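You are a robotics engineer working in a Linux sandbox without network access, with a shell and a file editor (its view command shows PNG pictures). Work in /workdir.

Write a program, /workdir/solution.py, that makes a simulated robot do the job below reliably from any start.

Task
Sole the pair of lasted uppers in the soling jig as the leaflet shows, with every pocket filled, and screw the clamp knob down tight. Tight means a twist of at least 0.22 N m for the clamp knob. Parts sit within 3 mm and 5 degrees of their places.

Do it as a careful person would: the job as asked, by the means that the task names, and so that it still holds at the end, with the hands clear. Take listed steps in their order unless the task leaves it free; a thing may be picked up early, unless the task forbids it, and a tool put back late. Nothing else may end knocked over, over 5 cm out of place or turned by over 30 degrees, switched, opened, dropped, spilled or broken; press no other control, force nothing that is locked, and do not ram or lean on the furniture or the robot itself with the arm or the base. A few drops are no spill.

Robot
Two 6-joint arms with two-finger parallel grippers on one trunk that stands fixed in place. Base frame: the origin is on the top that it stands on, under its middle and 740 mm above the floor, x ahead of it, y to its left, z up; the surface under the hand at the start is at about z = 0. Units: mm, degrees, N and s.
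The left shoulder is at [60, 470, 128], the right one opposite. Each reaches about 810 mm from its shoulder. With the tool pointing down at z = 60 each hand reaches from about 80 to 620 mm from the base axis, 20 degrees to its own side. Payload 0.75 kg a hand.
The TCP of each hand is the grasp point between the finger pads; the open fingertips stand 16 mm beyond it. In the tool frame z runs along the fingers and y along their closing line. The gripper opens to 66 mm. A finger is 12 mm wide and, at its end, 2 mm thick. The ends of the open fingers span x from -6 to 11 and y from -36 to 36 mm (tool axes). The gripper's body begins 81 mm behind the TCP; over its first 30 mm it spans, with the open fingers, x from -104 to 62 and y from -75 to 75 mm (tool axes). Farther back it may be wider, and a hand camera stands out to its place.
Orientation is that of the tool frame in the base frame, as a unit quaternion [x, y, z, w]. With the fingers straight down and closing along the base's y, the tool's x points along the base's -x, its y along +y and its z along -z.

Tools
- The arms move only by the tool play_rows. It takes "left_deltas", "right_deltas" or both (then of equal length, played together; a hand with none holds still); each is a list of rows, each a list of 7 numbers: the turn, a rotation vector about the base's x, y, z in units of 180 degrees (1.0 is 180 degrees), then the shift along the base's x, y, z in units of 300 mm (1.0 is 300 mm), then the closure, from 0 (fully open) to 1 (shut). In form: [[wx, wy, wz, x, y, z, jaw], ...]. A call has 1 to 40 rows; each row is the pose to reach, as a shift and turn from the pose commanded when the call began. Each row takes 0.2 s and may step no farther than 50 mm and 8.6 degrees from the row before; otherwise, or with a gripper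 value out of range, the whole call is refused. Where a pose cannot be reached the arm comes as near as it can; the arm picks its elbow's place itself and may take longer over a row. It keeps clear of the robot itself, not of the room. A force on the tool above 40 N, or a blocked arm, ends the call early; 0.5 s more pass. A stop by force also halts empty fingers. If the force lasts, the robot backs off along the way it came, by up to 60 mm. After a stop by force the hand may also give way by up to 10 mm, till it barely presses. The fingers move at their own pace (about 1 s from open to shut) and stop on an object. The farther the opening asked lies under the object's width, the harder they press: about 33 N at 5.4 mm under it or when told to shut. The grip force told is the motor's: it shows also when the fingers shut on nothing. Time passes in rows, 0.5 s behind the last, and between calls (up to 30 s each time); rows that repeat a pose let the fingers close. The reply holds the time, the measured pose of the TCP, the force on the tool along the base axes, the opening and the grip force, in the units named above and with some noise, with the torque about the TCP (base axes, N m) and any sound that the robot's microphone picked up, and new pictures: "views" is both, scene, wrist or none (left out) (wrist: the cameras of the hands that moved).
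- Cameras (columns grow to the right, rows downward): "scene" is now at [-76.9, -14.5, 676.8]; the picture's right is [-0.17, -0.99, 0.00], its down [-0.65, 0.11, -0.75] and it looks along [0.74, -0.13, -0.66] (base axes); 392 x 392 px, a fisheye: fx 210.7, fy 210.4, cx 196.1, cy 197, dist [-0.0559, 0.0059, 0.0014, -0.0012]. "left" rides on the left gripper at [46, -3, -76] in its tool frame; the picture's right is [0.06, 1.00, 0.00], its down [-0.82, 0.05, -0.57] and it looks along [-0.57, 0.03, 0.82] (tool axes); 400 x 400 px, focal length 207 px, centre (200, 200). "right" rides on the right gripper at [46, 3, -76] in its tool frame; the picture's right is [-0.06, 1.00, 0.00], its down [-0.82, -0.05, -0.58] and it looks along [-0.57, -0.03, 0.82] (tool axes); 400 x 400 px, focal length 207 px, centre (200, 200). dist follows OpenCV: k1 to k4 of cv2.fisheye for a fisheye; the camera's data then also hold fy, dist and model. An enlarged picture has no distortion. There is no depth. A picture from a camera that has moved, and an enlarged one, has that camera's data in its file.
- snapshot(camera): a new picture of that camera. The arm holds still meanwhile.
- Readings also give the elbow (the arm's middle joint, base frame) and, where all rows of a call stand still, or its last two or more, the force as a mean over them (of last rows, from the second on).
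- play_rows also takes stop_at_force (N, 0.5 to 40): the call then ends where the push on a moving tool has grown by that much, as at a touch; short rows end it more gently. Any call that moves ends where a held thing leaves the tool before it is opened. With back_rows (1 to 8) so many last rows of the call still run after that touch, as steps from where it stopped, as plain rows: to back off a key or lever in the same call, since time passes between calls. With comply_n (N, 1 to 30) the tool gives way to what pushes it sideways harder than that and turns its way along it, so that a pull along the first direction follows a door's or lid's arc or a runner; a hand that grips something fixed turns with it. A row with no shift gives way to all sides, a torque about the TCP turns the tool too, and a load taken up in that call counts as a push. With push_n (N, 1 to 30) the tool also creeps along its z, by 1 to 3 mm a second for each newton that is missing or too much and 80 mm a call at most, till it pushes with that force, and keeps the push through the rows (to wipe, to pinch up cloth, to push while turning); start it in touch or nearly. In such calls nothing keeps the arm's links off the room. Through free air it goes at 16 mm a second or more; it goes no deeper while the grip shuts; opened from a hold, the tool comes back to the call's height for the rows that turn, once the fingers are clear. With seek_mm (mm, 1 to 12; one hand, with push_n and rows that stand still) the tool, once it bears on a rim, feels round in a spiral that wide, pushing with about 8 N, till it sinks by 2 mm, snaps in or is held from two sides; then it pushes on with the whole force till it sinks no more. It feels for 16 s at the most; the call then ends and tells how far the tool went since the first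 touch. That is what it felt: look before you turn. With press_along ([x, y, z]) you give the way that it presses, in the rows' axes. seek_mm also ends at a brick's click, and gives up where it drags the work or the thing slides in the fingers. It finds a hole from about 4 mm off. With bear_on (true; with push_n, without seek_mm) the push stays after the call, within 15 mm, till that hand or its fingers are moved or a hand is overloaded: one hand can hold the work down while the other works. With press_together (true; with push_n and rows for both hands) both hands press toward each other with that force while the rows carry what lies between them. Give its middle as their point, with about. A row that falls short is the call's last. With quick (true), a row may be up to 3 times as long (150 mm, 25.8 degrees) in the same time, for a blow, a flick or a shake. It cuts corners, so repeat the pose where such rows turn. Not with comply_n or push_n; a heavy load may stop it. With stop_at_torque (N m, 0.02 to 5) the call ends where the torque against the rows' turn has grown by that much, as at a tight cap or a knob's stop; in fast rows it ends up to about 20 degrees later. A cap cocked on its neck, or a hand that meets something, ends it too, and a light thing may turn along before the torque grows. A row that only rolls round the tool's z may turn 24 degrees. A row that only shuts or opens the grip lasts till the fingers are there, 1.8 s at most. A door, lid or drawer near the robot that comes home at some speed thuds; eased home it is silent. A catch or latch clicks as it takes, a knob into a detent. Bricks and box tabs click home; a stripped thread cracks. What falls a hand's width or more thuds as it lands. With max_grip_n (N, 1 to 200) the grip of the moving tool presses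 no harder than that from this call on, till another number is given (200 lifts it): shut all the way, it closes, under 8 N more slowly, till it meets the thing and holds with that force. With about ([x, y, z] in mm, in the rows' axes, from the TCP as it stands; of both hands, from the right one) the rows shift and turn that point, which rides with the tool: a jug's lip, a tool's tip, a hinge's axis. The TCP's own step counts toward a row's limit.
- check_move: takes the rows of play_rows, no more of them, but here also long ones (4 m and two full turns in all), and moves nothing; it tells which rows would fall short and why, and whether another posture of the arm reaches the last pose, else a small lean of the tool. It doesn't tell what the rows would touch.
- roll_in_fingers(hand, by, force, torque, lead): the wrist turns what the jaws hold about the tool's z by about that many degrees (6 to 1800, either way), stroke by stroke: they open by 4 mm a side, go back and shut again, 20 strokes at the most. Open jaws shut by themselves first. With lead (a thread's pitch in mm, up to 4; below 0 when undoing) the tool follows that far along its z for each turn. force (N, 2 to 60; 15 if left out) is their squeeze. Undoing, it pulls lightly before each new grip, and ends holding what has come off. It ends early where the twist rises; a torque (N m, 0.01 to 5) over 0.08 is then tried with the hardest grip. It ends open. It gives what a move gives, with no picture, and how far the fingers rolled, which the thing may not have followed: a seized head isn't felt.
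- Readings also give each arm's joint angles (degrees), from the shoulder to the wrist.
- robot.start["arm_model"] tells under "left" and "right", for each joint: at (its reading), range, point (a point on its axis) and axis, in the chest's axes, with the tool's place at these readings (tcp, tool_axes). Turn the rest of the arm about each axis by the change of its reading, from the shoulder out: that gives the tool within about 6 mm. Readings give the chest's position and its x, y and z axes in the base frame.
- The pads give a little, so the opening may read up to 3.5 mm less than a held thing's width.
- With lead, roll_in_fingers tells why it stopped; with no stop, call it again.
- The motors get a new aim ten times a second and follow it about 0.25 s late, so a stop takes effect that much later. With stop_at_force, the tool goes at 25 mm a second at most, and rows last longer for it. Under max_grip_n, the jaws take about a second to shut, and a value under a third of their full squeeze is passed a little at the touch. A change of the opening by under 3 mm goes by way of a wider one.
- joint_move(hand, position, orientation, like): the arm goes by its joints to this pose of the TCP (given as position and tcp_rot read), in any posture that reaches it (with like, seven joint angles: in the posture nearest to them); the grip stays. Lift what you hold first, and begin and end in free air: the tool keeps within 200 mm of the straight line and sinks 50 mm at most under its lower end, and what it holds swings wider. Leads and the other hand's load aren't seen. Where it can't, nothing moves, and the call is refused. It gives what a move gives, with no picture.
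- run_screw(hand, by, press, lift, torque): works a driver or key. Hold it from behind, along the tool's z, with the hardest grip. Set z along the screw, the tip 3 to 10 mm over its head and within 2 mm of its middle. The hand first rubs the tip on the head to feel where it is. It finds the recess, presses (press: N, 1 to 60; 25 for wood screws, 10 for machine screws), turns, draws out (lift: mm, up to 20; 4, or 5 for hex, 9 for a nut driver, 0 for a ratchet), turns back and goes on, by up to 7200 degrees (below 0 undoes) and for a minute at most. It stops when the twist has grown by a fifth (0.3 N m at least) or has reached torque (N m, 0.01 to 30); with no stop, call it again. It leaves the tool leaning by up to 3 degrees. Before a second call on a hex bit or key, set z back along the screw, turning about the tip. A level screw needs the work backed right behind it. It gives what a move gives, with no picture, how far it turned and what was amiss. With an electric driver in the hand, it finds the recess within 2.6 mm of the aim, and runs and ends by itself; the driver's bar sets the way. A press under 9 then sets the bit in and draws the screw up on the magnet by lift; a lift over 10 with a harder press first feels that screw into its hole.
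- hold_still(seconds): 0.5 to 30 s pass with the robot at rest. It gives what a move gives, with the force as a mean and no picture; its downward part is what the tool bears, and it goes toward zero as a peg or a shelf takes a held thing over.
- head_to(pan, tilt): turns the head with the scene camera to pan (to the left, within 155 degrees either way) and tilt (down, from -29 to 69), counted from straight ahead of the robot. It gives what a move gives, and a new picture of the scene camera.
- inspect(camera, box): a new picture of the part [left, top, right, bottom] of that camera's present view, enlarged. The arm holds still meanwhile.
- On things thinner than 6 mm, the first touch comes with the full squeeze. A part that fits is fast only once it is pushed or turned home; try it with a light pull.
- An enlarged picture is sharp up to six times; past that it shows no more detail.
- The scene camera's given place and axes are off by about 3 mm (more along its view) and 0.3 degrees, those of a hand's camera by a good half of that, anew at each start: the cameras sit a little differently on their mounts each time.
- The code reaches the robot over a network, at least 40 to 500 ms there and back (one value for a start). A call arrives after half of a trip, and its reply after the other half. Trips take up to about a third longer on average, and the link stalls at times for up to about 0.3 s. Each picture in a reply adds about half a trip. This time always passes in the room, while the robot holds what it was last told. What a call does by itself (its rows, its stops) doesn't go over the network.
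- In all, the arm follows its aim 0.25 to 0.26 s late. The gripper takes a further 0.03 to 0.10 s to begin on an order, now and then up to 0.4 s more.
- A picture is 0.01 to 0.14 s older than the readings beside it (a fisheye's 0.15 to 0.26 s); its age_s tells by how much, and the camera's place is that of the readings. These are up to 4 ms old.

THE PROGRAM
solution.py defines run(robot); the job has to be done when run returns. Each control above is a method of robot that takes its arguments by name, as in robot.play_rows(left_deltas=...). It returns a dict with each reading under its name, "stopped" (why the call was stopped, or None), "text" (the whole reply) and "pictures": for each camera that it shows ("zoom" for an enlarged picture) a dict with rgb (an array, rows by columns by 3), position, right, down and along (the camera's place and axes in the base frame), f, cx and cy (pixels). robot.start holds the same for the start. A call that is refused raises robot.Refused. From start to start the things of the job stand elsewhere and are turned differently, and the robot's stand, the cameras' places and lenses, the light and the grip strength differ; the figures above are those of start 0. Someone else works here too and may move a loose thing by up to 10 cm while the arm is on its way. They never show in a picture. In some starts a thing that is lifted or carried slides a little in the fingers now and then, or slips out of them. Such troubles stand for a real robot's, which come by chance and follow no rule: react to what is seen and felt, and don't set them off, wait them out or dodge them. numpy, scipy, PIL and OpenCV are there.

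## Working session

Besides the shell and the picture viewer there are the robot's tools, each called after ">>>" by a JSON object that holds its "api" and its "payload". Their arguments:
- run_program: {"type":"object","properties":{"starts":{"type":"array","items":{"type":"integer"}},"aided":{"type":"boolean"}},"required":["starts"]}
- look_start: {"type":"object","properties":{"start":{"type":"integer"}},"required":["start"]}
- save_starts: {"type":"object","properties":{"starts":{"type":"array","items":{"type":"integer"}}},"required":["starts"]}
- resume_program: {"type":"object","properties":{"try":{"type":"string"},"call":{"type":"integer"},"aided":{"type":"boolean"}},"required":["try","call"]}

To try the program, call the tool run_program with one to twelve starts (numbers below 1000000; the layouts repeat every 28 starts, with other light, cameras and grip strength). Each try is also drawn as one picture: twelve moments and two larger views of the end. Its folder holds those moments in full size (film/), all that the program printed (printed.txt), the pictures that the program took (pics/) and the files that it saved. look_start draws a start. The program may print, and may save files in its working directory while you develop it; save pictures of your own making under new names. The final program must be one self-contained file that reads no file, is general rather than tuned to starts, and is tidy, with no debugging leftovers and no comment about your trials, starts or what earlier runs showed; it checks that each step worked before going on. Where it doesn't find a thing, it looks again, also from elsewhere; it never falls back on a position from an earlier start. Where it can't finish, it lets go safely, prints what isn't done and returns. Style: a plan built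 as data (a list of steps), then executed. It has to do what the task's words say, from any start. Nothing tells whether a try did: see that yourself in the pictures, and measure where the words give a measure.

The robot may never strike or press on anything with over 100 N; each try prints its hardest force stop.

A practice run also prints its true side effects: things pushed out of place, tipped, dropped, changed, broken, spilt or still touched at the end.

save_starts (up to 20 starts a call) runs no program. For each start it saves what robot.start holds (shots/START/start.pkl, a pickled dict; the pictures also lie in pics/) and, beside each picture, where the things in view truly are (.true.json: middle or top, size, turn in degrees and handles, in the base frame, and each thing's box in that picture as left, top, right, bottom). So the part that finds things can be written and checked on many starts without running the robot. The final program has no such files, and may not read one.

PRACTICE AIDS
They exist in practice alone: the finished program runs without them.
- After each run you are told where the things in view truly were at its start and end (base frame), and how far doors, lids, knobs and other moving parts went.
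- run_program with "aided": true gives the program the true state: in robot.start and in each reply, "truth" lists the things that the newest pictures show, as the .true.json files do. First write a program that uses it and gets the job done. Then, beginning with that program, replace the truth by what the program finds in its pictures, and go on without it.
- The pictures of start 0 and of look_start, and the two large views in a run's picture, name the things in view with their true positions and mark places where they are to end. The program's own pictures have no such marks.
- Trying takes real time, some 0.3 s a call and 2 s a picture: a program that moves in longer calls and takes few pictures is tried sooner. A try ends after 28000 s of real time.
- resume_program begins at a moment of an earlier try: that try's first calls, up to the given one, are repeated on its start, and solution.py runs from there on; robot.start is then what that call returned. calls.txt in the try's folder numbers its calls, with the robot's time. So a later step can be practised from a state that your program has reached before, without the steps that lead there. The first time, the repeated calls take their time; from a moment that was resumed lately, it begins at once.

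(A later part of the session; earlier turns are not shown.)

```bash
cd /workdir && cat src/c_arm.py
```

```text
# ---------------------------------------------------------------- the arms

SIDES = {'left': 1, 'right': -1}
DOWN = turn('y', 180)
FULL_GAP = 66.0
CAMERA_MOUNT = {'left': twist([46.78, -2.82, -75.81, -28.09, -26.41, 83.66]),
                'right': twist([46.60, 2.91, -76.05, -26.84, -28.53, 90.24])}


def closure_for(gap):
    return float(np.clip(1 - gap / FULL_GAP, 0, 1))


class Trouble(Exception):
    """A step did not go as it should."""


class Arm:
    """One arm: its kinematics, the estimate of its errors, and moves that make up for joint friction."""

    UPPER_ARM, BEND, FOREARM, HAND = 305.85, 11.23, 300.0, 199.8
    SAG = np.array([0.0, 0.175, 0.13, 0.6, 0.4, 0.0])
    FRICTION = np.array([0.11, 1.12, 0.25, 0.14, 0.15, 0.17])
    ERROR_SPREAD = [1.5, 1.0, 1.0, 4.0, 4.0, 4.0, 9.0, 5.0, 5.0, 0.5, 0.5, 0.3, 0.06, 0.06, 0.4, 0.4]
    MOUNT_SPREAD = [1.2, 1.2, 3.0, 0.2, 0.2, 0.2]
    DRIFT_SPREAD = [0.4, 0.4, 0.4, 0.08, 0.08, 0.08]

    def __init__(self, robot, side, belief):
        self.robot, self.side, self.belief = robot, side, belief
        model = robot.start['arm_model'][side]
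        self.shoulder = np.array(model['point'][1]) + np.round(robot.start['chest position'])
        self.sense = np.array([-1, 1, 1, -1, 1, -1.0]) if model['axis'][0][2] < 0 else np.ones(6)
        self.limits = np.array(model['range'])[[0, 1, 3, 4, 5, 6]]
        self.groups = [side + ' errors', side + ' drift', side + ' mount']
        for group, spread in zip(self.groups, (self.ERROR_SPREAD, self.DRIFT_SPREAD, self.MOUNT_SPREAD)):
            belief.reset(group, spread)
        self.heading, self.bias = np.zeros(6), np.zeros(6)
        self.closure, self.synced = 0.0, False
        self.read(robot.start)
        self.aim = self.last_look = self.joints
        self.told_mount = inv(self.forward(self.joints)) @ View(robot.start['pictures'][side]).given

    # kinematics

    def frames(self, joints):
        """The elbow, the wrist and the tool, without errors."""
        q = joints * self.sense
        waist = pose(self.shoulder) @ turn('z', q[0])
        elbow = waist @ turn('y', q[1] + self.BEND) @ shift(z=self.UPPER_ARM)
        wrist = elbow @ turn('y', q[2] - self.BEND) @ shift(z=self.FOREARM) @ turn('z', q[3])
        return elbow, wrist, wrist @ turn('y', q[4]) @ turn('z', q[5]) @ shift(z=self.HAND)

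    def forward(self, joints):
        return self.frames(joints)[2]

    def inverse(self, T):
        wrist = T[:3, 3] - T[:3, 2] * self.HAND - self.shoulder
        far, a, b = norm(wrist), self.UPPER_ARM, self.FOREARM
        if not 60 < far < a + b - 0.5:
            return None
        waist = np.degrees(np.arctan2(wrist[1], wrist[0]))
        slope = np.degrees(np.arctan2(norm(wrist[:2]), wrist[2]))
        upper = slope - np.degrees(np.arccos((a * a + far * far - b * b) / (2 * a * far)))
        fore = slope + np.degrees(np.arccos((b * b + far * far - a * a) / (2 * b * far)))
        M = (turn('z', waist) @ turn('y', fore)).T[:3, :3] @ T[:3, :3]
        hand = np.degrees([np.arctan2(M[1, 2], M[0, 2]), np.arccos(np.clip(M[2, 2], -1, 1)), np.arctan2(M[2, 1], -M[2, 0])])
        return np.r_[waist, upper - self.BEND, fore - upper + self.BEND, hand] * self.sense

    def gravity(self, joints):
        """Roughly the torque (N m) that the arm's weight puts on each joint."""
        elbow, wrist, tool = self.frames(joints)
        e, w = elbow[:3, 3], wrist[:3, 3]
        hand = w + 80 * tool[:3, 2]
        levers = [0.52 * (e - self.shoulder) + 0.7 * ((e + w) / 2 - self.shoulder) + 0.9 * (hand - self.shoulder),
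                  0.35 * (w - e) + 0.9 * (hand - e), 0.9 * (hand - w), 0.9 * (hand - w)]
        axes = [elbow[:3, 1], elbow[:3, 1], wrist[:3, 2], wrist[:3, 1]]
        torques = [9.81e-3 * (lever[0] * axis[1] - lever[1] * axis[0]) for lever, axis in zip(levers, axes)]
        return np.r_[0, torques, 0] * self.sense

    def _errors(self, joints, values):
        errors = values[self.groups[0]]
        offsets = errors[:6] + np.r_[0, errors[12:], 0] * self.gravity(joints)
        return offsets, pose(self.shoulder) @ twist(errors[6:12]) @ pose(-self.shoulder), twist(values[self.groups[1]])

    def pose(self, values=None, joints=None):
        """Where the tool truly is, as far as known."""
        joints = self.joints if joints is None else joints
        offsets, base, drift = self._errors(joints, values or self.belief)
        return base @ self.forward(joints + offsets) @ drift

    def mount(self, values=None):
        return CAMERA_MOUNT[self.side] @ twist((values or self.belief)[self.groups[2]])

    def solve(self, T):
        """The joint readings that truly put the tool at T, or None."""
        _, base, drift = self._errors(self.joints, self.belief)
        joints = self.inverse(inv(base) @ T @ inv(drift))
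        return None if joints is None else joints - self._errors(joints, self.belief)[0]

    def slack(self, joints):
        """How many degrees these joints keep from their limits and from a straight elbow or wrist."""
        if joints is None:
            return -99.0
        inside = np.minimum(joints - self.limits[:, 0], self.limits[:, 1] - joints).min()
        return min(inside - 4, joints[2] - self.BEND - 10, joints[4] - 10, 100 - abs(joints[3]))

    # readings

    def read(self, reply):
        side = self.side
        joints = np.array(reply[side + '_joint angles'])[[0, 1, 3, 4, 5, 6]]
        told = pose(reply[side + '_position'], Rotation.from_quat(reply[side + '_tcp_rot']).as_matrix())
        weights = 1 / np.array([0.12, 0.12, 0.12, 0.1, 0.1, 0.1])
        miss = [untwist(inv(told) @ self.forward(joints + step)) * weights for step in np.vstack([np.zeros(6), np.eye(6) * 0.1])]
        J = (np.array(miss[1:]) - miss[0]).T / 0.1
        self.joints = joints - np.linalg.solve(J.T @ J + np.eye(6) / 0.05 ** 2, J.T @ miss[0])
        self.gap, self.grip = reply[side + '_finger_gap'], reply[side + '_finger_force']
        self.force = np.array(reply.get(side + '_mean force', reply[side + '_wrist_force']))
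        self.twist = -np.dot(reply[side + '_torque'], told[:3, 2])
        self.reply = reply

    # moves

    def _aims(self, path):
        """What to command so that the joints follow this path in spite of sag and friction."""
        before, aims = self.joints, []
        for joints in path:
            moving = np.abs(joints - before) > 0.12
            self.heading = np.where(moving, np.sign(joints - before), self.heading)
            before = np.where(moving, joints, before)
            aims.append(joints - self._lag(joints))
        return aims

    def _lag(self, joints):
        return self.SAG * self.gravity(joints) - self.FRICTION * self.heading + self.bias

    def _steps(self, before, aim):
        """Joint aims from before (left out) to aim, close enough together for rows."""
        step = untwist(inv(self.forward(before)) @ self.forward(aim))
        if norm(step[:3]) < 48 and norm(step[3:]) < 8.3 and np.abs(aim - before).max() < 30:
            return [aim]
        return self._steps(before, (before + aim) / 2) + self._steps((before + aim) / 2, aim)

    def _rows(self, aims):
        start = self.forward(self.aim)
        rows = [[*(untwist(T @ inv(start))[3:] / 180), *((T - start)[:3, 3] / 300), self.closure] for T in map(self.forward, aims)]
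        return {self.side + '_deltas': np.array(rows).tolist()}

    def barred(self, T):
        """Whether the robot keeps the tool from coming to T, as too near to its own body."""
        for post, far in ((self.shoulder[:2], 235), (np.zeros(2), 150)):
            if norm(post - T[:2, 3]) < far:
                joints = self.solve(shift(*(3 * unit(post - T[:2, 3])), -2) @ T)
                return 'no clear posture' in self.robot.check_move(**self._rows([joints - self._lag(joints)]))['text']
        return False

    def send(self, aims, **options):
        """Play joint aims as rows."""
        aims = [step for before, aim in zip([self.aim] + aims, aims) for step in self._steps(before, aim)]
        for first in range(0, len(aims), 40):
            chunk = aims[first:first + 40]
            self.read(self.robot.play_rows(**self._rows(chunk), **options))
            self.aim = chunk[-1]
            if self.reply['stopped'] or norm((self.forward(self.joints) - self.forward(self.aim))[:3, 3]) > 45:
                self.aim, self.synced = self.joints, False
                raise Trouble('the move ended early: ' + str(self.reply['stopped'] or 'the arm fell short'))

    def follow(self, path, learn=True, **options):
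        """Go through these joint readings."""
        self.send(self._aims(path), **options)
        if learn:
            self.bias += np.clip(0.5 * (self.joints - self.aim - self._lag(self.joints)), -0.3, 0.3)

    def jump(self, joints):
        """Go by the joints, in free air; this also makes the commanded pose known."""
        aim = self._aims([joints])[0]
        T = self.forward(aim)
        like = np.insert(aim, 2, 0.0).tolist()
        self.read(self.robot.joint_move(hand=self.side, position=T[:3, 3].tolist(), like=like,
                                        orientation=Rotation.from_matrix(T[:3, :3]).as_quat().tolist()))
        self.aim, self.synced = aim, True

    def line(self, goal, step=25.0, start=None):
        """The joints along the straight way to a true pose."""
        start = self.pose() if start is None else start
        way, spin = goal[:3, 3] - start[:3, 3], untwist(goal @ inv(start))[3:]
        count = int(max(norm(way) / step, norm(spin) / 6)) + 1
        shares = np.arange(1, count + 1) / count
        path = [self.solve(pose(start[:3, 3] + s * way, (twist([0, 0, 0, *(s * spin)]) @ start)[:3, :3])) for s in shares]
        if min(map(self.slack, path)) < -4:
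            raise Trouble('the pose is out of reach')
        return path

    def go(self, goal, step=25.0, **options):
        self.follow(self.line(goal, step), **options)

    def come_down(self, goal, across, upright=1.6):
        """Sink slowly to a true pose. Friction spoils short moves back, so a miss is made good from above."""
        for tries_left in (3, 2, 1, 0):
            self.go(goal, 4.0)
            miss = self.pose()[:3, 3] - goal[:3, 3]
            astray = norm(miss[:2]) > across or miss[2] < -upright
            if not tries_left or not astray and miss[2] < upright:
                break
            if astray:
                self.go(shift(z=9) @ goal, 5.0, learn=False)

    def wiggle_in(self, above, inside, home, radius, push):
        """Sink from above to home while the waist and the wrist sway the tool in small circles, widest till inside.

        Then press down by so many mm of command, and ease off again.
        """
        lead, sinking, rest = self.line(above, 3.0), self.line(inside, 0.8 / radius, above), self.line(home, 1.5, inside)
        path = np.array(lead + sinking + rest + rest[-1:])
        here = self.forward(sinking[0])[:2, 3]
        J = np.array([self.forward(sinking[0] + step)[:2, 3] - here for step in 0.1 * np.eye(6)]).T / 0.1
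        free_joints = np.diag([1, 0, 0, 0.3, 1, 0])
        sway = free_joints @ J.T @ inv(J @ free_joints @ J.T)
        for k in range(len(sinking) + len(rest) - 1):
            size, phase = min(1.0, (k + 1) / 4) if k < len(sinking) else 0.5, k * 2 * np.pi / 6
            path[len(lead) + k] += size * (radius * sway @ [np.cos(phase), np.sin(phase)] + np.eye(6)[5] * 0.7 * np.sin(0.7 * phase))
        aims = self._aims(path)
        inward = 0.26 * unit(self.shoulder[:2] - home[:2, 3])
        down = self.solve(shift(*inward, -1) @ home) - rest[-1]
        self.send([*aims, *(aims[-1] + down * push * share for share in (0.5, 1, 1, 1, 0.5, 0) if push)])

    def roll(self, degrees, pace, **options):
        """Turn the last joint alone, clockwise as seen along the tool."""
        count = int(abs(degrees) / pace + 0.99)
        self.send([self.aim + np.eye(6)[5] * self.sense * degrees * (k + 1) / count for k in range(count)], **options)

    def set_gap(self, gap):
        self.closure = closure_for(gap)
        self.send([self.aim])

    # pictures

    def view(self):
        """A picture of the hand's camera."""
        view = View(self.robot.snapshot(camera=self.side)['pictures'][self.side])
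        joints = self.inverse(view.given @ inv(self.told_mount))
        if joints is not None and np.abs(wrap(joints - self.joints)).max() < 1:
            self.joints = self.joints + wrap(joints - self.joints)
        self.belief.fade(self.groups[1], np.exp(-norm(self.joints - self.last_look) / 40), self.DRIFT_SPREAD)
        self.last_look = self.joints
        return view

    def camera(self, values=None):
        return self.pose(values) @ self.mount(values)
```

```bash
cd /workdir && cat src/f_plan.py
```

```text
# ---------------------------------------------------------------- choosing grips and ways

Grasp = namedtuple('Grasp', 'tool width cost')
Choice = namedtuple('Choice', 'cost arm grasp turn tool place_turn', defaults=[None] * 5)
Rake = namedtuple('Rake', 'cost arm tool gap way')
NO_CHOICE = Choice(np.inf)
LEANS, CANTS = (0, -6, 6, -12, 12, -20, 20, -28, 28, -36, 36), (0, -8, 8, -15, 15, -22, 22)


@cache
def grasps(kind):
    """The tool poses, in a kind's own frame, that it can be held with: leaning about the closing line, or canted across it."""
    result = []
    for grip, lean, cant in product(kind.grips, LEANS, CANTS[:1] if kind.turns == ANY_TURN else CANTS):
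        drop = grip.width * np.tan(np.radians(abs(cant)))
        lower_tip = min(grip.tips, kind.height - 2.2 - drop)
        if lower_tip >= 2.0:
            R = turn('z', grip.yaw) @ DOWN @ turn('x', cant) @ turn('y', lean)
            tips = carry(R, FINGERTIP)
            tool = shift(grip.x, grip.y, lower_tip + drop / 2) @ shift(*-tips.mean(0)[:2], -tips[:, 2].min()) @ R
            result.append(Grasp(tool, grip.width, grip.cost + (lean / 15) ** 2 + (ROUGH + (cant / 10) ** 2 if cant else 0)))
    return result


def station_cost(arm, ground, points, T, rise):
    """How awkward it is for the tool to come down to T from that much higher."""
    slack = arm.slack(arm.solve(T))
    if slack < 0:
        return np.inf
    room = ground.room(carry(T, points))
    if room < 0:
        return np.inf
    slack = min(slack, arm.slack(arm.solve(shift(z=rise) @ T)))
    return 12 / (1 + room) + 20 / (4 + slack) if slack >= 0 else np.inf


def by_cost(choices):
    return sorted((choice for choice in choices if choice.cost < np.inf), key=lambda choice: choice.cost)


def stations(holds, ground, kind, T, rise=30):
    """The ways in which these holds (arm, grasp) fit a part at T."""
    found = []
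    for arm, grasp in holds:
        points = hand_points(grasp.width + 5)
        for angle in kind.turns:
            tool = T @ turn('z', angle) @ grasp.tool
            found.append(Choice(grasp.cost + station_cost(arm, ground, points, tool, rise), arm, grasp, angle, tool))
    return by_cost(found)


def pairings(picks, places):
    """The ways to pick a part up with a hold that also serves to put it down."""
    best = {(place.arm, id(place.grasp)): place for place in reversed(places)}
    pairs = ((pick, best.get((pick.arm, id(pick.grasp)), NO_CHOICE)) for pick in picks)
    return by_cost(pick._replace(cost=pick.cost + place.cost - pick.grasp.cost, place_turn=place.turn) for pick, place in pairs)


def permitted(choices):
    return (choice for choice in choices if not choice.arm.barred(choice.tool))


def holds_in(choices):
    return list({(choice.arm, id(choice.grasp)): (choice.arm, choice.grasp) for choice in choices}.values())


def free_spots(ground, kind, near):
    """Some poses near a point at which a part can lie on the table with room all round."""
    grid = sorted(((x, y) for x in range(185, 440, 30) for y in range(-420, 421, 30)
                   if np.hypot(x - 60, abs(y) - 470) > 240), key=lambda p: norm(np.subtract(p, near)))
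    yaws = [0] if kind.turns == ANY_TURN else range(0, 360 // len(kind.turns), 45)
    margin = skin(prism(grown(kind.blocks[0][0], 6), 1, 3), 6)
    spots = (flat(x, y, 0, yaw) for x, y in grid for yaw in yaws)
    return list(islice((spot for spot in spots if ground.room(carry(spot, margin)) >= 11), 12 * len(yaws)))


def relay(holds, ground, part, places):
    """The best way to move a part to a free spot from which it can be put in its place: (cost, choice, spot)."""
    kind, best = part.kind, (np.inf, None, None)
    picks = list(islice(permitted(stations(holds, ground, kind, part.pose())), 4))
    if picks and places:
        for spot in free_spots(ground, kind, (200, (picks[0].arm.shoulder[1] + places[0].arm.shoulder[1]) * 0.3)):
            first = pairings(picks, stations(holds_in(picks), ground, kind, spot))
            second = pairings(stations(holds_in(places)[:4], ground, kind, spot), places)
            if first and second and first[0].cost + second[0].cost < best[0]:
                best = first[0].cost + second[0].cost, first[0], spot
    return best


def rakes(arms, ground, part):
    """The ways to lay the fingertips over the far edge of a low part, and to draw it over the table to where a grip fits."""
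    kind, found = part.kind, []
    body, gap = carry(part.pose(), kind.skin), 0.5 * kind.grips[0].width
    points = hand_points(gap)
    for bearing in range(0, 360, 8) if kind.height < 30 else ():
        way = turn('z', bearing)[:3, 0]
        moves = [shift(*far * way) for far in (0, 25, 50, 75, 100)]
        if min(ground.room(carry(move, body + [0, 0, 1])) for move in moves[1:]) < 3:
            continue
        across = np.abs(np.cross(body - part.middle(), way)[:, 2]) < gap
        rear = part.middle() + way * (((body[across] - part.middle()) @ way).min() - 3) + [0, 0, max(2.5, kind.height - 8)]
        for arm, lean, yaw in product(arms, (20, 35, 45, 53), (0, 180, -25, 25, 155, 205)):
            R = turn('z', bearing) @ turn('y', lean) @ turn('z', yaw) @ DOWN
            tool = shift(*rear - min(carry(R, FINGERTIP), key=lambda tip: tip[2])) @ R
            if station_cost(arm, ground, points, tool, 30) < np.inf:
                cost = max(station_cost(arm, ground, points, move @ tool, 30) for move in moves) + (lean + abs(wrap(yaw, 180))) / 20
                found.append(Rake(cost, arm, tool, gap, 100 * way))
    holds = list(product(arms, grasps(kind)))
    return (rake for rake in by_cost(found) if stations(holds, ground, kind, shift(*0.7 * rake.way) @ part.pose()))


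def raised(arm, T, height, pull=0.0):
    """The joints for the tool at least this high above T, drawn toward the shoulder as far as it takes."""
    toward = np.r_[unit(arm.shoulder[:2] - T[:2, 3]), 0]
    for extra in range(0, 200, 10):
        joints = arm.solve(shift(*(toward * (pull + extra))) @ shift(z=max(0.0, height - T[2, 3])) @ T)
        if arm.slack(joints) >= -2:
            return joints
    return None


def between(arm, a, b):
    """Evenly spaced joints from a (left out) to b."""
    tools = [arm.forward(a + (b - a) * share) for share in np.linspace(0, 1, 7)]
    steps = np.array([untwist(inv(one) @ other) for one, other in zip(tools, tools[1:])])
    count = int(6 * max(norm(steps[:, :3]).max() / 38, norm(steps[:, 3:]).max() / 7)) + 1
    return [a + (b - a) * (k + 1) / count for k in range(count)]


def route(arm, ground, points, goal):
    """The lowest way to these joints on which the points (tool frame) keep clear of everything."""
    start, end = arm.pose(), arm.pose(joints=goal)
    ends = [carry(T, points[::40]) for T in (start, end)]
    best, lowest = (-np.inf, None), min(start[2, 3], end[2, 3])
    ways = [(height, pull) for height in (0, 90, 120, 150, 180, 215, 250, 300) for pull in (0, 70, 150) if not 0 < height < lowest]
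    for height, pull in sorted(ways, key=lambda way: way[0] + way[1]):
        corners = [arm.joints, raised(arm, start, height, pull), raised(arm, end, height, pull), goal]
        if any(corner is None for corner in corners):
            continue
        path = [joints for a, b in zip(corners, corners[1:]) if norm(a - b) > 0.3 for joints in between(arm, a, b) + [b]] or [goal]
        spare = 0.0
        for a, b in zip([arm.joints] + path, path):
            for share in (0.33, 0.67, 1.0):
                T = arm.pose(joints=a + (b - a) * share)
                away = min(norm(carry(T, points[::40]) - there).max() for there in ends)
                need = np.clip((away - 12) / 4, 0, 15)
                if need:
                    spare = min(spare, ground.room(carry(shift(z=-need) @ T, points)) - min(need, 11))
            if spare <= best[0]:
                break
        if spare > -1:
            return path
        best = max(best, (spare, path), key=lambda entry: entry[0])
    if best[0] < -7:
        raise Trouble('there is no clear way')
    return best[1]
```

```bash
cd /workdir && cat src/g_job.py | head -270
```

```text
# ---------------------------------------------------------------- the job

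Step = namedtuple('Step', 'action name side kind base seat entry', defaults=[None] * 5)
"""Put a part of a kind on the base at the seat (in the base's frame); it is guided over the last entry mm."""


def soling_plan():
    def pocket(side, centre):
        return shift(centre[0], centre[1] * SIDES[side], MIDSOLE_BED - POCKET_DEPTH)

    def place(side, name, *details):
        return Step('place', f'{side} {name}', side, *details)

    steps = [Step('prepare', 'finding the things')]
    steps += [place(side, 'outsole', OUTSOLE[side], 'jig', shift(2.6, 62 * sign, PLATE_TOP), 6) for side, sign in SIDES.items()]
    steps += [place(side, 'midsole', MIDSOLE[side], f'{side} outsole', shift(z=OUTSOLE_FLOOR), 6) for side in SIDES]
    steps += [place(side, kind.name, kind, f'{side} midsole', pocket(side, centre), POCKET_DEPTH)
              for kind, centre in ((SHANK, SHANK_POCKET), (LIGHT, LIGHT_POCKET)) for side in SIDES]
    steps += [place(side, f'{where} pad', PAD, f'{side} midsole', pocket(side, centre), POCKET_DEPTH)
              for side in SIDES for where, centre in zip(('heel', 'outer', 'inner'), ROUND_POCKETS)]
    steps += [place(side, 'upper', UPPER[side], f'{side} midsole', shift(z=MIDSOLE_BED), 6) for side in SIDES]
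    steps += [place(side, 'cap', CAP, f'{side} upper', shift(NECK[0], NECK[1] * sign, CAP_SEAT), NECK_TOP - CAP_SEAT)
              for side, sign in SIDES.items()]
    steps += [Step('place', 'press bar', None, BAR, 'jig', flat(STUD_X, 0, BAR_SEAT, 90), STUD_TOP - BAR_SEAT),
              Step('place', 'clamp knob', None, KNOB, 'jig', shift(STUD_X, 0, THREAD_START), STUD_TOP - THREAD_START),
              Step('tighten', 'tightening', base='clamp knob'),
              Step('check_clamp', 'checking the clamp', base='clamp knob'),
              Step('clear_hands', 'clearing the hands')]
    return steps


PLAN = soling_plan()
STROKE, PITCH, TIGHT = 300.0, 1.25, 0.42  # the twist that counts as tight leaves room for the wrist's friction
VANTAGES = ((0, 10, -40), (80, 15, -100), (-60, 22, -60), (-140, 22, -50), (30, 25, -30), (-100, 12, -60), (120, 22, -70),
            (-30, 28, -90), (0, 5, 0), (90, 5, 0), (-90, 5, 0), (180, 5, 0))  # the left hand's yaw, lean and the lean's bearing


def sinks(step):
    """Whether the part goes wholly into a pocket, where the fingertips cannot follow it."""
    return step.entry == step.kind.height


def proud(part, seat):
    """How far the highest point of a part's lower edge stands above its seat."""
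    return carry(inv(seat) @ part.pose(), at_height(part.kind.blocks[0][0], 0))[:, 2].max()


def likeness(part, before, after):
    """How alike the near top edge of a held part shows in two pictures; it moves far if the part swings in the fingers."""
    way = unit(inv(part.local())[:2, 0])
    edge = [*(way * ((part.kind.blocks[0][0] @ way).max() - 0.5)), part.kind.height - 0.3]
    centre = before.pixels(carry(inv(part.parent.mount()) @ part.local(), [edge]))[0] + [0, 2]

    def slopes(view, half):
        grid = np.stack(np.meshgrid(np.arange(-10, 11), np.arange(-half, half + 1)), 2)
        return np.diff(np.log(view.colours(centre + grid) + 10), axis=0)

    return cv2.matchTemplate(slopes(after, 5), slopes(before, 4), cv2.TM_CCOEFF_NORMED).max()


class Job:
    """Carries out the steps of the plan."""

    def __init__(self, robot):
        self.robot, self.belief = robot, Belief()
        self.arms = [Arm(robot, side, self.belief) for side in SIDES]
        self.scene = Scene(robot, self.belief, [step.kind for step in PLAN if step.kind])
        self.placed = {'jig': self.scene.jig}

    # getting about

    def held(self, arm):
        return next((part for part in self.scene.parts if part.known and part.parent is arm), None)

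    @staticmethod
    def rest(arm):
        return arm.solve(shift(230, 560 * SIDES[arm.side], 330) @ DOWN)

    def park(self, arm):
        if norm(arm.joints - self.rest(arm)) > 10:
            self.drive(arm, self.rest(arm))

    def drive(self, arm, joints):
        part = self.held(arm)
        points = hand_points(max(arm.gap, FULL_GAP * (1 - arm.closure)))
        if part:
            points = np.vstack([points, carry(part.local(), part.kind.skin)])
        arm.follow(route(arm, self.scene.ground(part), points, joints))

    @staticmethod
    def rise(arm, height):
        """Go straight up; after a stop, this also makes the commanded pose known again."""
        T = arm.pose()
        stages = [raised(arm, T, T[2, 3] + height * share) for share in np.linspace(0.2, 1, 5)]
        arm.follow([joints for joints in stages if joints is not None] or [arm.joints], learn=arm.synced)
        if not arm.synced:
            arm.jump(arm.joints)

    def travel(self, arm, T, gap=None):
        """Go to T, or as near as the arm reaches, with the other arm out of the way; the fingers go to the gap meanwhile."""
        if gap is not None:
            arm.closure = closure_for(gap)
        for other in self.arms:
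            if other is not arm:
                self.park(other)
        joints = raised(arm, T, 0)
        if joints is None:
            raise Trouble('the pose is out of reach')
        self.drive(arm, joints)

    # finding things

    def vantages(self, arm, point, distance):
        """Tool poses, with room all round, from which the hand's camera looks at a point in various ways."""
        sign, ground = SIDES[arm.side], self.scene.ground()
        for yaw, lean, bearing in VANTAGES:
            R = turn('z', sign * bearing) @ turn('y', -lean) @ turn('z', sign * (yaw - bearing)) @ DOWN
            eye = point - distance * carry(R, [-0.2, 0, 0.98])
            T = shift(*(eye - carry(R, arm.mount()[:3, 3]))) @ R
            if arm.slack(arm.solve(T)) >= 0 and ground.room(carry(shift(z=-20) @ T, hand_points(FULL_GAP))) >= 15 and not arm.barred(T):
                yield T

    def nearest_first(self, point):
        return sorted(self.arms, key=lambda arm: norm(arm.shoulder - point))

    def prepare(self, step):
        scene = self.scene
        for arm in self.arms:
            arm.jump(self.rest(arm))
        views = scene.tiles()
        scene.find_fixtures(views)
        scene.find_parts(views, scene.head_camera, ['head'])
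        for arm in self.arms:
            self.calibrate(arm)
        self.search()

    def survey(self):
        """Find the loose parts anew; those that lie elsewhere than before may have fallen, and need a closer look."""
        scene = self.scene
        lying_about = [part for part in scene.loose() if not part.known or part.parent is None]
        before = [(part.kind, part.middle()) for part in lying_about if part.known and not part.unsure]
        for part in lying_about:
            part.known = False
        scene.find_parts(scene.tiles(), scene.head_camera, ['head'])
        self.search()
        for part in lying_about:
            part.unsure = part.known and (part.middle()[2] > 1 or all(
                norm(part.middle() - middle) > 10 for kind, middle in before if kind is part.kind))

    def search(self):
        """Look with the hands' cameras for the parts that the head does not see."""
        scene = self.scene
        corners = [carry(scene.leaflet.pose(), [110, y, 0]) for y in (-260, 260)]
        others = [np.array([x, y * sign, 0]) for x, y in ((420, 500), (380, 260), (120, 200)) for sign in (-1, 1)]
        for point in corners + [carry(scene.jig.pose(), [0, y, 20]) for y in (-60, 60)] + others:
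            if not scene.missing():
                break
            arm = self.nearest_first(point)[0]
            for T in islice(self.vantages(arm, point, 330), 1):
                self.travel(arm, T, FULL_GAP)
                scene.find_parts([arm.view()], lambda view, values: arm.camera(values), arm.groups)

    def examine(self, part):
        """Look from several sides at a part that may lie aslant or on something."""
        T = part.pose() if part.parent else self.scene.ground(part).resting(part.kind, levelled(part.pose()))
        part.put(T, free(4, 6))
        point = part.middle()
        for arm, T in islice(((arm, T) for arm in self.nearest_first(point) for T in self.vantages(arm, point, 210)), 3):
            self.travel(arm, T, FULL_GAP)
            self.observe(arm, [part], search=20)
        if part.middle()[2] < 2.5 and tilt_of(part.pose()) < 200 / part.kind.length:
            part.put(levelled(part.pose()), lying(1, 1))
        part.unsure = False

    def calibrate(self, arm):
        """Learn the arm's errors from looks at the jig in various postures."""
        jig, count = self.scene.jig, 0
        for T in self.vantages(arm, carry(jig.pose(), [0, 10 * SIDES[arm.side], 10]), 330):
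            self.travel(arm, T)
            view = arm.view()
            if not count:
                self.fit_mount(arm, view)
            rolls = [{(arm.groups[0], 5): roll} for roll in ((0,) if count else (-5, 0, 5))]
            fit = self.scene.look(arm, view, [jig], 24 if count else 40, rolls, (10, 5, 3, 2), near=0)
            if fit.score[jig] > 0.5:
                self.belief.accept(fit)
                count += 1
            if count == 5:
                break
        if count < 2:
            raise Trouble(f'the {arm.side} hand does not see the jig')

    def fit_mount(self, arm, view):
        def layout_from(values):
            return [(view, FINGERS[s], inv(arm.mount(values)) @ shift(y=s * arm.gap / 2), True) for s in (-1, 1)]

        depths = [{(arm.groups[2], 2): z} for z in (-6, -3, 0, 3, 6)]
        self.belief.accept(self.belief.fit(arm.groups[2:], layout_from, guesses=depths))

    def observe(self, arm, focus, search=0, least=0.4):
        """Look at these things with the hand's camera and take in what is seen."""
        view, fits = arm.view(), []
        for reach in sorted({search, 10, 30}):
            fits.append(self.scene.look(arm, view, focus, reach))
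            if fits[-1].score[focus[0]] > 0.72:
                break
        fit = max(fits, key=lambda fit: fit.score[focus[0]] - fit.surprise / 100)
        if fit.score[focus[0]] < least:
            raise Trouble(f'the {focus[0].kind.name} is not where it should be')
        self.belief.accept(fit)
        return view

    def step_back(self, arm):
        """Move the hand so that its camera sees aslant what lies below the fingers."""
        T, ground = arm.pose(), self.scene.ground()
        back = unit(T[:3, 0] * [1, 1, 0])
        for way, lift in ((60, 0), (60, 25), (35, 0)):
            goal = shift(*(way * back)) @ shift(z=lift) @ T
            if arm.slack(arm.solve(goal)) >= 0 and ground.room(carry(goal, hand_points(FULL_GAP))) >= 8:
                return self.travel(arm, goal, FULL_GAP)

    # picking and placing

    def candidates(self, step):
        """The loose parts that suit a step. One that has fallen on something comes first; else each side keeps to its own."""
        parts = [part for part in self.scene.loose(step.kind) if part.known]
        if not parts:
            raise Trouble(f'no {step.kind.name} is in sight')
        for part in parts:
            if part.unsure:
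                self.examine(part)
        count = sum(other.kind is step.kind and other.side == step.side and other.name not in self.placed for other in PLAN)
        perched = [part for part in parts if part.middle()[2] > 2.5]
        return perched or sorted(parts, key=lambda part: -SIDES.get(step.side, 0) * part.pose()[1, 3])[:count]

    def choose(self, step):
        """The part for a step, how to move it, and a spot on the table if it has to be set down on the way."""
        target = shift(z=step.entry + 0.6 - step.kind.grips[0].tips if sinks(step) else 0) @ self.placed[step.base].pose() @ step.seat
        holds = list(product(self.arms, grasps(step.kind)))
        exact = [(arm, grasp) for arm, grasp in holds if grasp.cost < ROUGH]
        options = []
        for part in self.candidates(step):
            ground = self.scene.ground(part)
            places = stations(exact, ground, step.kind, target, step.entry + 6)
            choice = next(permitted(pairings(stations(exact, ground, step.kind, part.pose()), places)), NO_CHOICE)
            options.append((choice.cost, part, choice, None))
            if choice.cost > 14:
                cost, first_leg, spot = relay(holds, ground, part, places)
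                options.append((max(14, cost - 4), part, first_leg, spot))
            if choice.cost < 6:
                break
        cost, *best = min(options, key=lambda option: option[0])
        if cost == np.inf:
            self.rake(best[0])
            raise Trouble(f'no grip fitted the {step.kind.name} where it lay')
        return best

    def rake(self, part):
        """Draw a part over the table, out into the open, if there is a way."""
        for _, arm, tool, gap, way in islice(permitted(rakes(self.arms, self.scene.ground(part), part)), 1):
            tool = shift(*-part.middle()) @ tool
            self.travel(arm, shift(*part.middle() + [0, 0, part.kind.height + 50]) @ tool, gap)
            part.loosen(lying(3, 3))
            self.observe(arm, [part], search=20)
            tool = shift(*part.middle()) @ tool
            arm.come_down(shift(z=15) @ tool, 2, 3)
            arm.go(tool, 3, learn=False)
            arm.go(shift(*way) @ tool, 5, learn=False)
```

```bash
cd /workdir && cat src/g_job.py | tail -n +271
```

```text
            arm.go(shift(*0.9 * way + [0, 0, 25]) @ tool, 8, learn=False)

    def pick(self, part, choice):
        arm, grasp, kind = choice.arm, choice.grasp, part.kind

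        def goal(height):
            return part.pose() @ shift(z=height) @ turn('z', choice.turn) @ grasp.tool

        room = self.scene.ground(part).room(carry(goal(0), hand_points(grasp.width + 5)))
        above = kind.height + 7 - carry(grasp.tool, hand_points(grasp.width + 12))[:, 2].min()
        self.travel(arm, goal(above + 60), grasp.width + 5 + np.clip(room - 1, 0, 7))
        part.loosen(lying(3, 3))
        self.observe(arm, [part], search=20)
        arm.go(goal(above))
        part.loosen(lying(1, 1))
        self.observe(arm, [part])
        if norm((arm.pose() - goal(above))[:2, 3]) > 1.5:
            arm.come_down(goal(above - 2), 2, 4)
        arm.come_down(goal(0.5), 2.5)
        arm.set_gap(0)
        if not grasp.width - 4.5 < arm.gap < grasp.width + 4:
            raise Trouble(f'the fingers did not close on the {kind.name}')
        found, pivot = inv(arm.pose()) @ part.pose() @ turn('z', choice.turn), grasp.tool @ shift(*FINGERTIP.mean(0))
        miss = untwist(inv(pivot) @ grasp.tool @ found @ pivot) * [1, 0, 1, 0.5, 1, 0]
        about = np.clip(kind.length / 60, 0.7, 2)
        part.put(inv(grasp.tool) @ pivot @ twist(miss) @ inv(pivot), [1.2, 0.7, 1.2, about, about, about], arm, pivot)
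        part.width = grasp.width
        arm.go(shift(z=25) @ arm.pose(), 8)

    def lay_down(self, part, spot):
        """Set a held part on the table, and let go."""
        arm = part.parent
        goal = spot @ inv(part.local())
        self.travel(arm, shift(z=30) @ goal)
        arm.go(shift(z=-4) @ goal, 4, learn=False)
        arm.set_gap(part.width + 9)
        part.put(spot, lying(2, 2))
        self.rise(arm, 45)

    def insert(self, part, choice, step):
        """Work a held part into its seat, and let go. A part that sinks goes in gently, till the fingertips meet the rim."""
        arm, base, entry = choice.arm, self.placed[step.base], step.entry
        seat = step.seat @ turn('z', choice.place_turn)

        def goal(height):
            return shift(z=height) @ base.pose() @ seat @ inv(part.local())

        def observe(slide):
            part.loosen(free(slide, slide * part.kind.length / 100))
            return self.observe(arm, [part, base])

        self.travel(arm, goal(entry + 30))
        if base is not self.scene.jig:
            base.loosen(lying(0.3, 0.3))
        observe(1.0)
        lead, views = np.zeros(3), []
        for attempt in range(8):
            arm.go(goal(entry + 7), 8)
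            views.append(observe(0.5))
            stop = entry - carry(inv(part.local()), FINGERTIP)[:, 2].min()
            heights, push = ((entry + 2, stop + 0.2, stop - 1.3), 0) if sinks(step) else ((entry + 2, entry - 6, -2.5), 4)
            arm.wiggle_in(*(shift(*lead) @ goal(height) for height in heights), min(1.6 + 0.2 * attempt, 2.2), push)
            view = observe(0.0 if sinks(step) else 0.5)
            miss = (part.pose() - base.pose() @ seat)[:3, 3]
            print('   miss', untwist(inv(base.pose() @ seat) @ part.pose()).round(1), 'proud', round(miss[2] - stop if sinks(step) else proud(part, base.pose() @ seat), 1), 'stop', round(stop, 1), arm.force, 'like', round(likeness(part, views[0], view), 2) if sinks(step) else '')
            if not sinks(step):
                if proud(part, base.pose() @ seat) < 0.52 * entry:
                    break
            elif likeness(part, views[0], view) < 0.27:
                raise Trouble(f'the {part.kind.name} has swung in the fingers')
            elif miss[2] < min(stop + 1.8, entry - 2.5) and norm(miss[:2]) < 2.2:
                break
            lead -= [*np.clip(0.5 * miss[:2], -1.5, 1.5), 0.8 * (attempt < 4 and norm(miss[:2]) < 1.2)]
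        else:
            raise Trouble(f'the {part.kind.name} does not go into its place')
        arm.set_gap(part.width + 5)
        part.put(seat, [0.6, 0.6, 2.5, 2, 2, 1.5], base)
        part.unsure = True

    def check_by_touch(self, part, choice):
        """Press a part down into its pocket with the fingertips, which must then be level with the pocket's rim."""
        arm, base, kind = choice.arm, part.parent, part.kind

        def goal(height):
            return base.pose() @ part.before @ shift(z=kind.height - kind.grips[0].tips + height) @ choice.grasp.tool

        arm.go(goal(14), 6)
        arm.set_gap(1)
        for attempt in range(3):
            arm.wiggle_in(goal(7), goal(2), goal(-2.5), 1.0 + 0.6 * attempt, 3 + attempt)
            height = carry(inv(base.pose() @ part.before) @ arm.pose(), FINGERTIP)[:, 2].min() - kind.height
            print('   touch', round(height, 1), arm.force)
            arm.go(goal(20), 8)
            if -5 < height < 2.0:
                return
        raise Trouble(f'the {kind.name} is not flush with its pocket')

    def check_by_sight(self, part, choice, step):
        arm = choice.arm
        self.rise(arm, 30)
        self.step_back(arm)
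        self.observe(arm, [part], least=0.3)
        print('   rests', self.belief[part.name].round(1), round(proud(part, part.parent.pose() @ part.before), 1))
        if proud(part, part.parent.pose() @ part.before) > max(4.0, 0.3 * step.entry):
            raise Trouble(f'the {part.kind.name} is not down in its place')

    def place(self, step):
        part, choice, spot = self.choose(step)
        if spot is not None:
            self.pick(part, choice)
            self.lay_down(part, spot @ turn('z', choice.place_turn))
            part, choice, spot = self.choose(step)
            if spot is not None:
                raise Trouble(f'the {step.kind.name} still lies awkwardly')
        self.pick(part, choice)
        self.insert(part, choice, step)
        if sinks(step):
            self.check_by_touch(part, choice)
        else:
            self.check_by_sight(part, choice, step)
        part.put(part.before @ twist(self.belief[part.name] * [1, 1, 0, 0, 0, 1]), [0.4, 0.4, 0.2, 0.1, 0.1, 0.3], part.parent)
        part.done, self.placed[step.name] = True, part

    # tightening

    def wrench(self, knob):
        """The arm and the tool's pose, in the knob's frame, from which the last joint has a long stroke about its axis."""
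        for lean in range(9):
            for arm in self.nearest_first(knob.middle()):
                way = carry(inv(knob.pose()), arm.shoulder)
                tool = shift(z=11) @ turn('z', np.degrees(np.arctan2(way[1], way[0]))) @ turn('y', lean) @ DOWN @ shift(z=-14)
                if min(arm.slack(arm.solve(shift(z=z) @ knob.pose() @ tool @ turn('z', 90))) for z in (0, 10)) >= 2:
                    roll = arm.solve(knob.pose() @ tool)[5] * arm.sense[5]
                    return arm, tool @ turn('z', -STROKE / 2 - roll)
        raise Trouble('the knob is out of reach')

    def bar_askew(self, arm):
        """By how many degrees the hand's camera sees the bar turned out of its place."""
        bar = self.placed['press bar']
        bar.loosen([0.3, 0.3, 0, 0, 0, 8])
        self.belief.accept(self.scene.look(arm, arm.view(), [bar], guesses=[{(bar.name, 5): yaw} for yaw in range(-21, 22, 7)]))
        print('   bar', round(wrap(yaw_of(bar.local()) - 90, 180), 1), bar.local()[:3, 3].round(1))
        return wrap(yaw_of(bar.local()) - 90, 180)

    def turn_bar(self, degrees):
        """Take hold of the bar beside the knob, and turn it about the stud."""
        bar = self.placed['press bar']
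        choice = next(permitted(stations(product(self.arms, grasps(BAR)), self.scene.ground(bar), BAR, bar.pose())), None)
        if choice:
            arm = choice.arm
            self.travel(arm, shift(z=30) @ choice.tool, choice.grasp.width + 14)
            arm.come_down(shift(z=2) @ choice.tool, 2)
            arm.set_gap(0)
            arm.go(bar.pose() @ turn('z', degrees) @ inv(bar.pose()) @ arm.pose(), 2)
            arm.set_gap(choice.grasp.width + 14)
            self.rise(arm, 40)

    def stroke(self, arm, knob, tool):
        """Grip the knob, turn it as far as the wrist goes, and let go; whether it has got tight."""
        arm.come_down(knob.pose() @ tool, 1.5, 2)
        arm.set_gap(0)
        if not knob.width - 4.5 < arm.gap < knob.width + 2.5 or carry(inv(knob.pose()) @ arm.pose(), FINGERTIP)[:, 2].min() < 3:
            raise Trouble('the fingers did not close well on the knob')
        first, tight = arm.joints[5], False
        try:
            arm.roll(STROKE, 6, stop_at_torque=0.12)
        except Trouble:
            for _ in range(60):
                if arm.twist > TIGHT or arm.joints[5] * arm.sense[5] > 168:
                    break
                arm.roll(3, 1.5)
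                print(f'   tw {abs(arm.joints[5] - first):.1f} lag {abs(arm.aim[5] - arm.joints[5]):.1f} {arm.twist:.2f} gap {arm.gap}')
            tight = arm.twist > TIGHT
        print('   stroke', round(abs(arm.joints[5] - first)), round(arm.twist, 2), (arm.pose()[:3, 3] - knob.pose()[:3, 3]).round(1), knob.pose()[2, 3].round(1))
        knob.before = shift(z=-PITCH * abs(arm.joints[5] - first) / 360) @ knob.before
        arm.set_gap(knob.width + 12)
        if not arm.synced:
            self.rise(arm, 30)
        return tight

    def tighten(self, step):
        knob = self.placed[step.base]
        arm, tool = self.wrench(knob)
        print('  wrench', arm.side, np.degrees(np.arccos(-tool[2, 2])))
        self.travel(arm, shift(z=22) @ knob.pose() @ tool, knob.width + 12)
        for _ in range(14):
            knob.loosen([0, 0, 0.5, 0, 0, 0])
            self.observe(arm, [knob], least=0.3)
            askew = self.bar_askew(arm)
            if abs(askew) > 3.5:
                self.turn_bar(-askew)
                raise Trouble('the bar had turned')
            if self.stroke(arm, knob, tool):
                return
            arm.follow(between(arm, arm.joints, arm.solve(shift(z=9) @ knob.pose() @ tool)), learn=False)
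        raise Trouble('the knob does not get tight')

    def check_clamp(self, step):
        knob = self.placed[step.base]
        arm, tool = self.wrench(knob)
        self.travel(arm, shift(z=30) @ knob.pose() @ tool, FULL_GAP)
        self.step_back(arm)
        knob.loosen([0, 0, 2, 0, 0, 0])
        self.observe(arm, [knob], least=0.3)
        print('   tight', knob.pose()[2, 3].round(1))
        if knob.local()[2, 3] > BAR_SEAT + BAR.height + 3.5 or abs(self.bar_askew(arm)) > 5:
            raise Trouble('the knob and the bar do not sit right')

    # when something goes wrong

    def empty_hand(self, arm):
        """Get a hand empty and up in free air, from whatever state."""
        part = self.held(arm)
        if part and arm.gap < part.width - 5:
            part.known, part = False, None
        if not part and arm.closure == 1:
            arm.set_gap(arm.gap + 8)
        if arm.pose()[2, 3] < 200 or not arm.synced:
            self.rise(arm, 45)
        if part:
            ground, points = self.scene.ground(part), hand_points(part.width + 9)
            spots = [spot @ turn('z', t) for spot in free_spots(ground, part.kind, (220, 0.5 * arm.shoulder[1])) for t in part.kind.turns]
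            self.lay_down(part, min(spots, key=lambda spot: station_cost(arm, ground, points, spot @ inv(part.local()), 30)))

    def clear_hands(self, step=None):
        for arm in self.arms:
            self.empty_hand(arm)
        for arm in self.arms:
            self.park(arm)

    def carry_out(self, step):
        """Do a step; after a mishap, take stock and begin it again."""
        for attempt in range(6):
            try:
                if attempt and self.scene.leaflet.known:
                    self.clear_hands()
                    self.survey()
                getattr(self, step.action)(step)
                return True
            except (Trouble, self.robot.Refused) as trouble:
                print(f'{step.name}: {trouble}')
        return False


def run(robot):
    job = Job(robot)
    for number, step in enumerate(PLAN):
        if not job.carry_out(step):
            print('Not done:', ', '.join(step.name for step in PLAN[number:-1]))
            if job.scene.leaflet.known:
                job.carry_out(PLAN[-1])
            return
```

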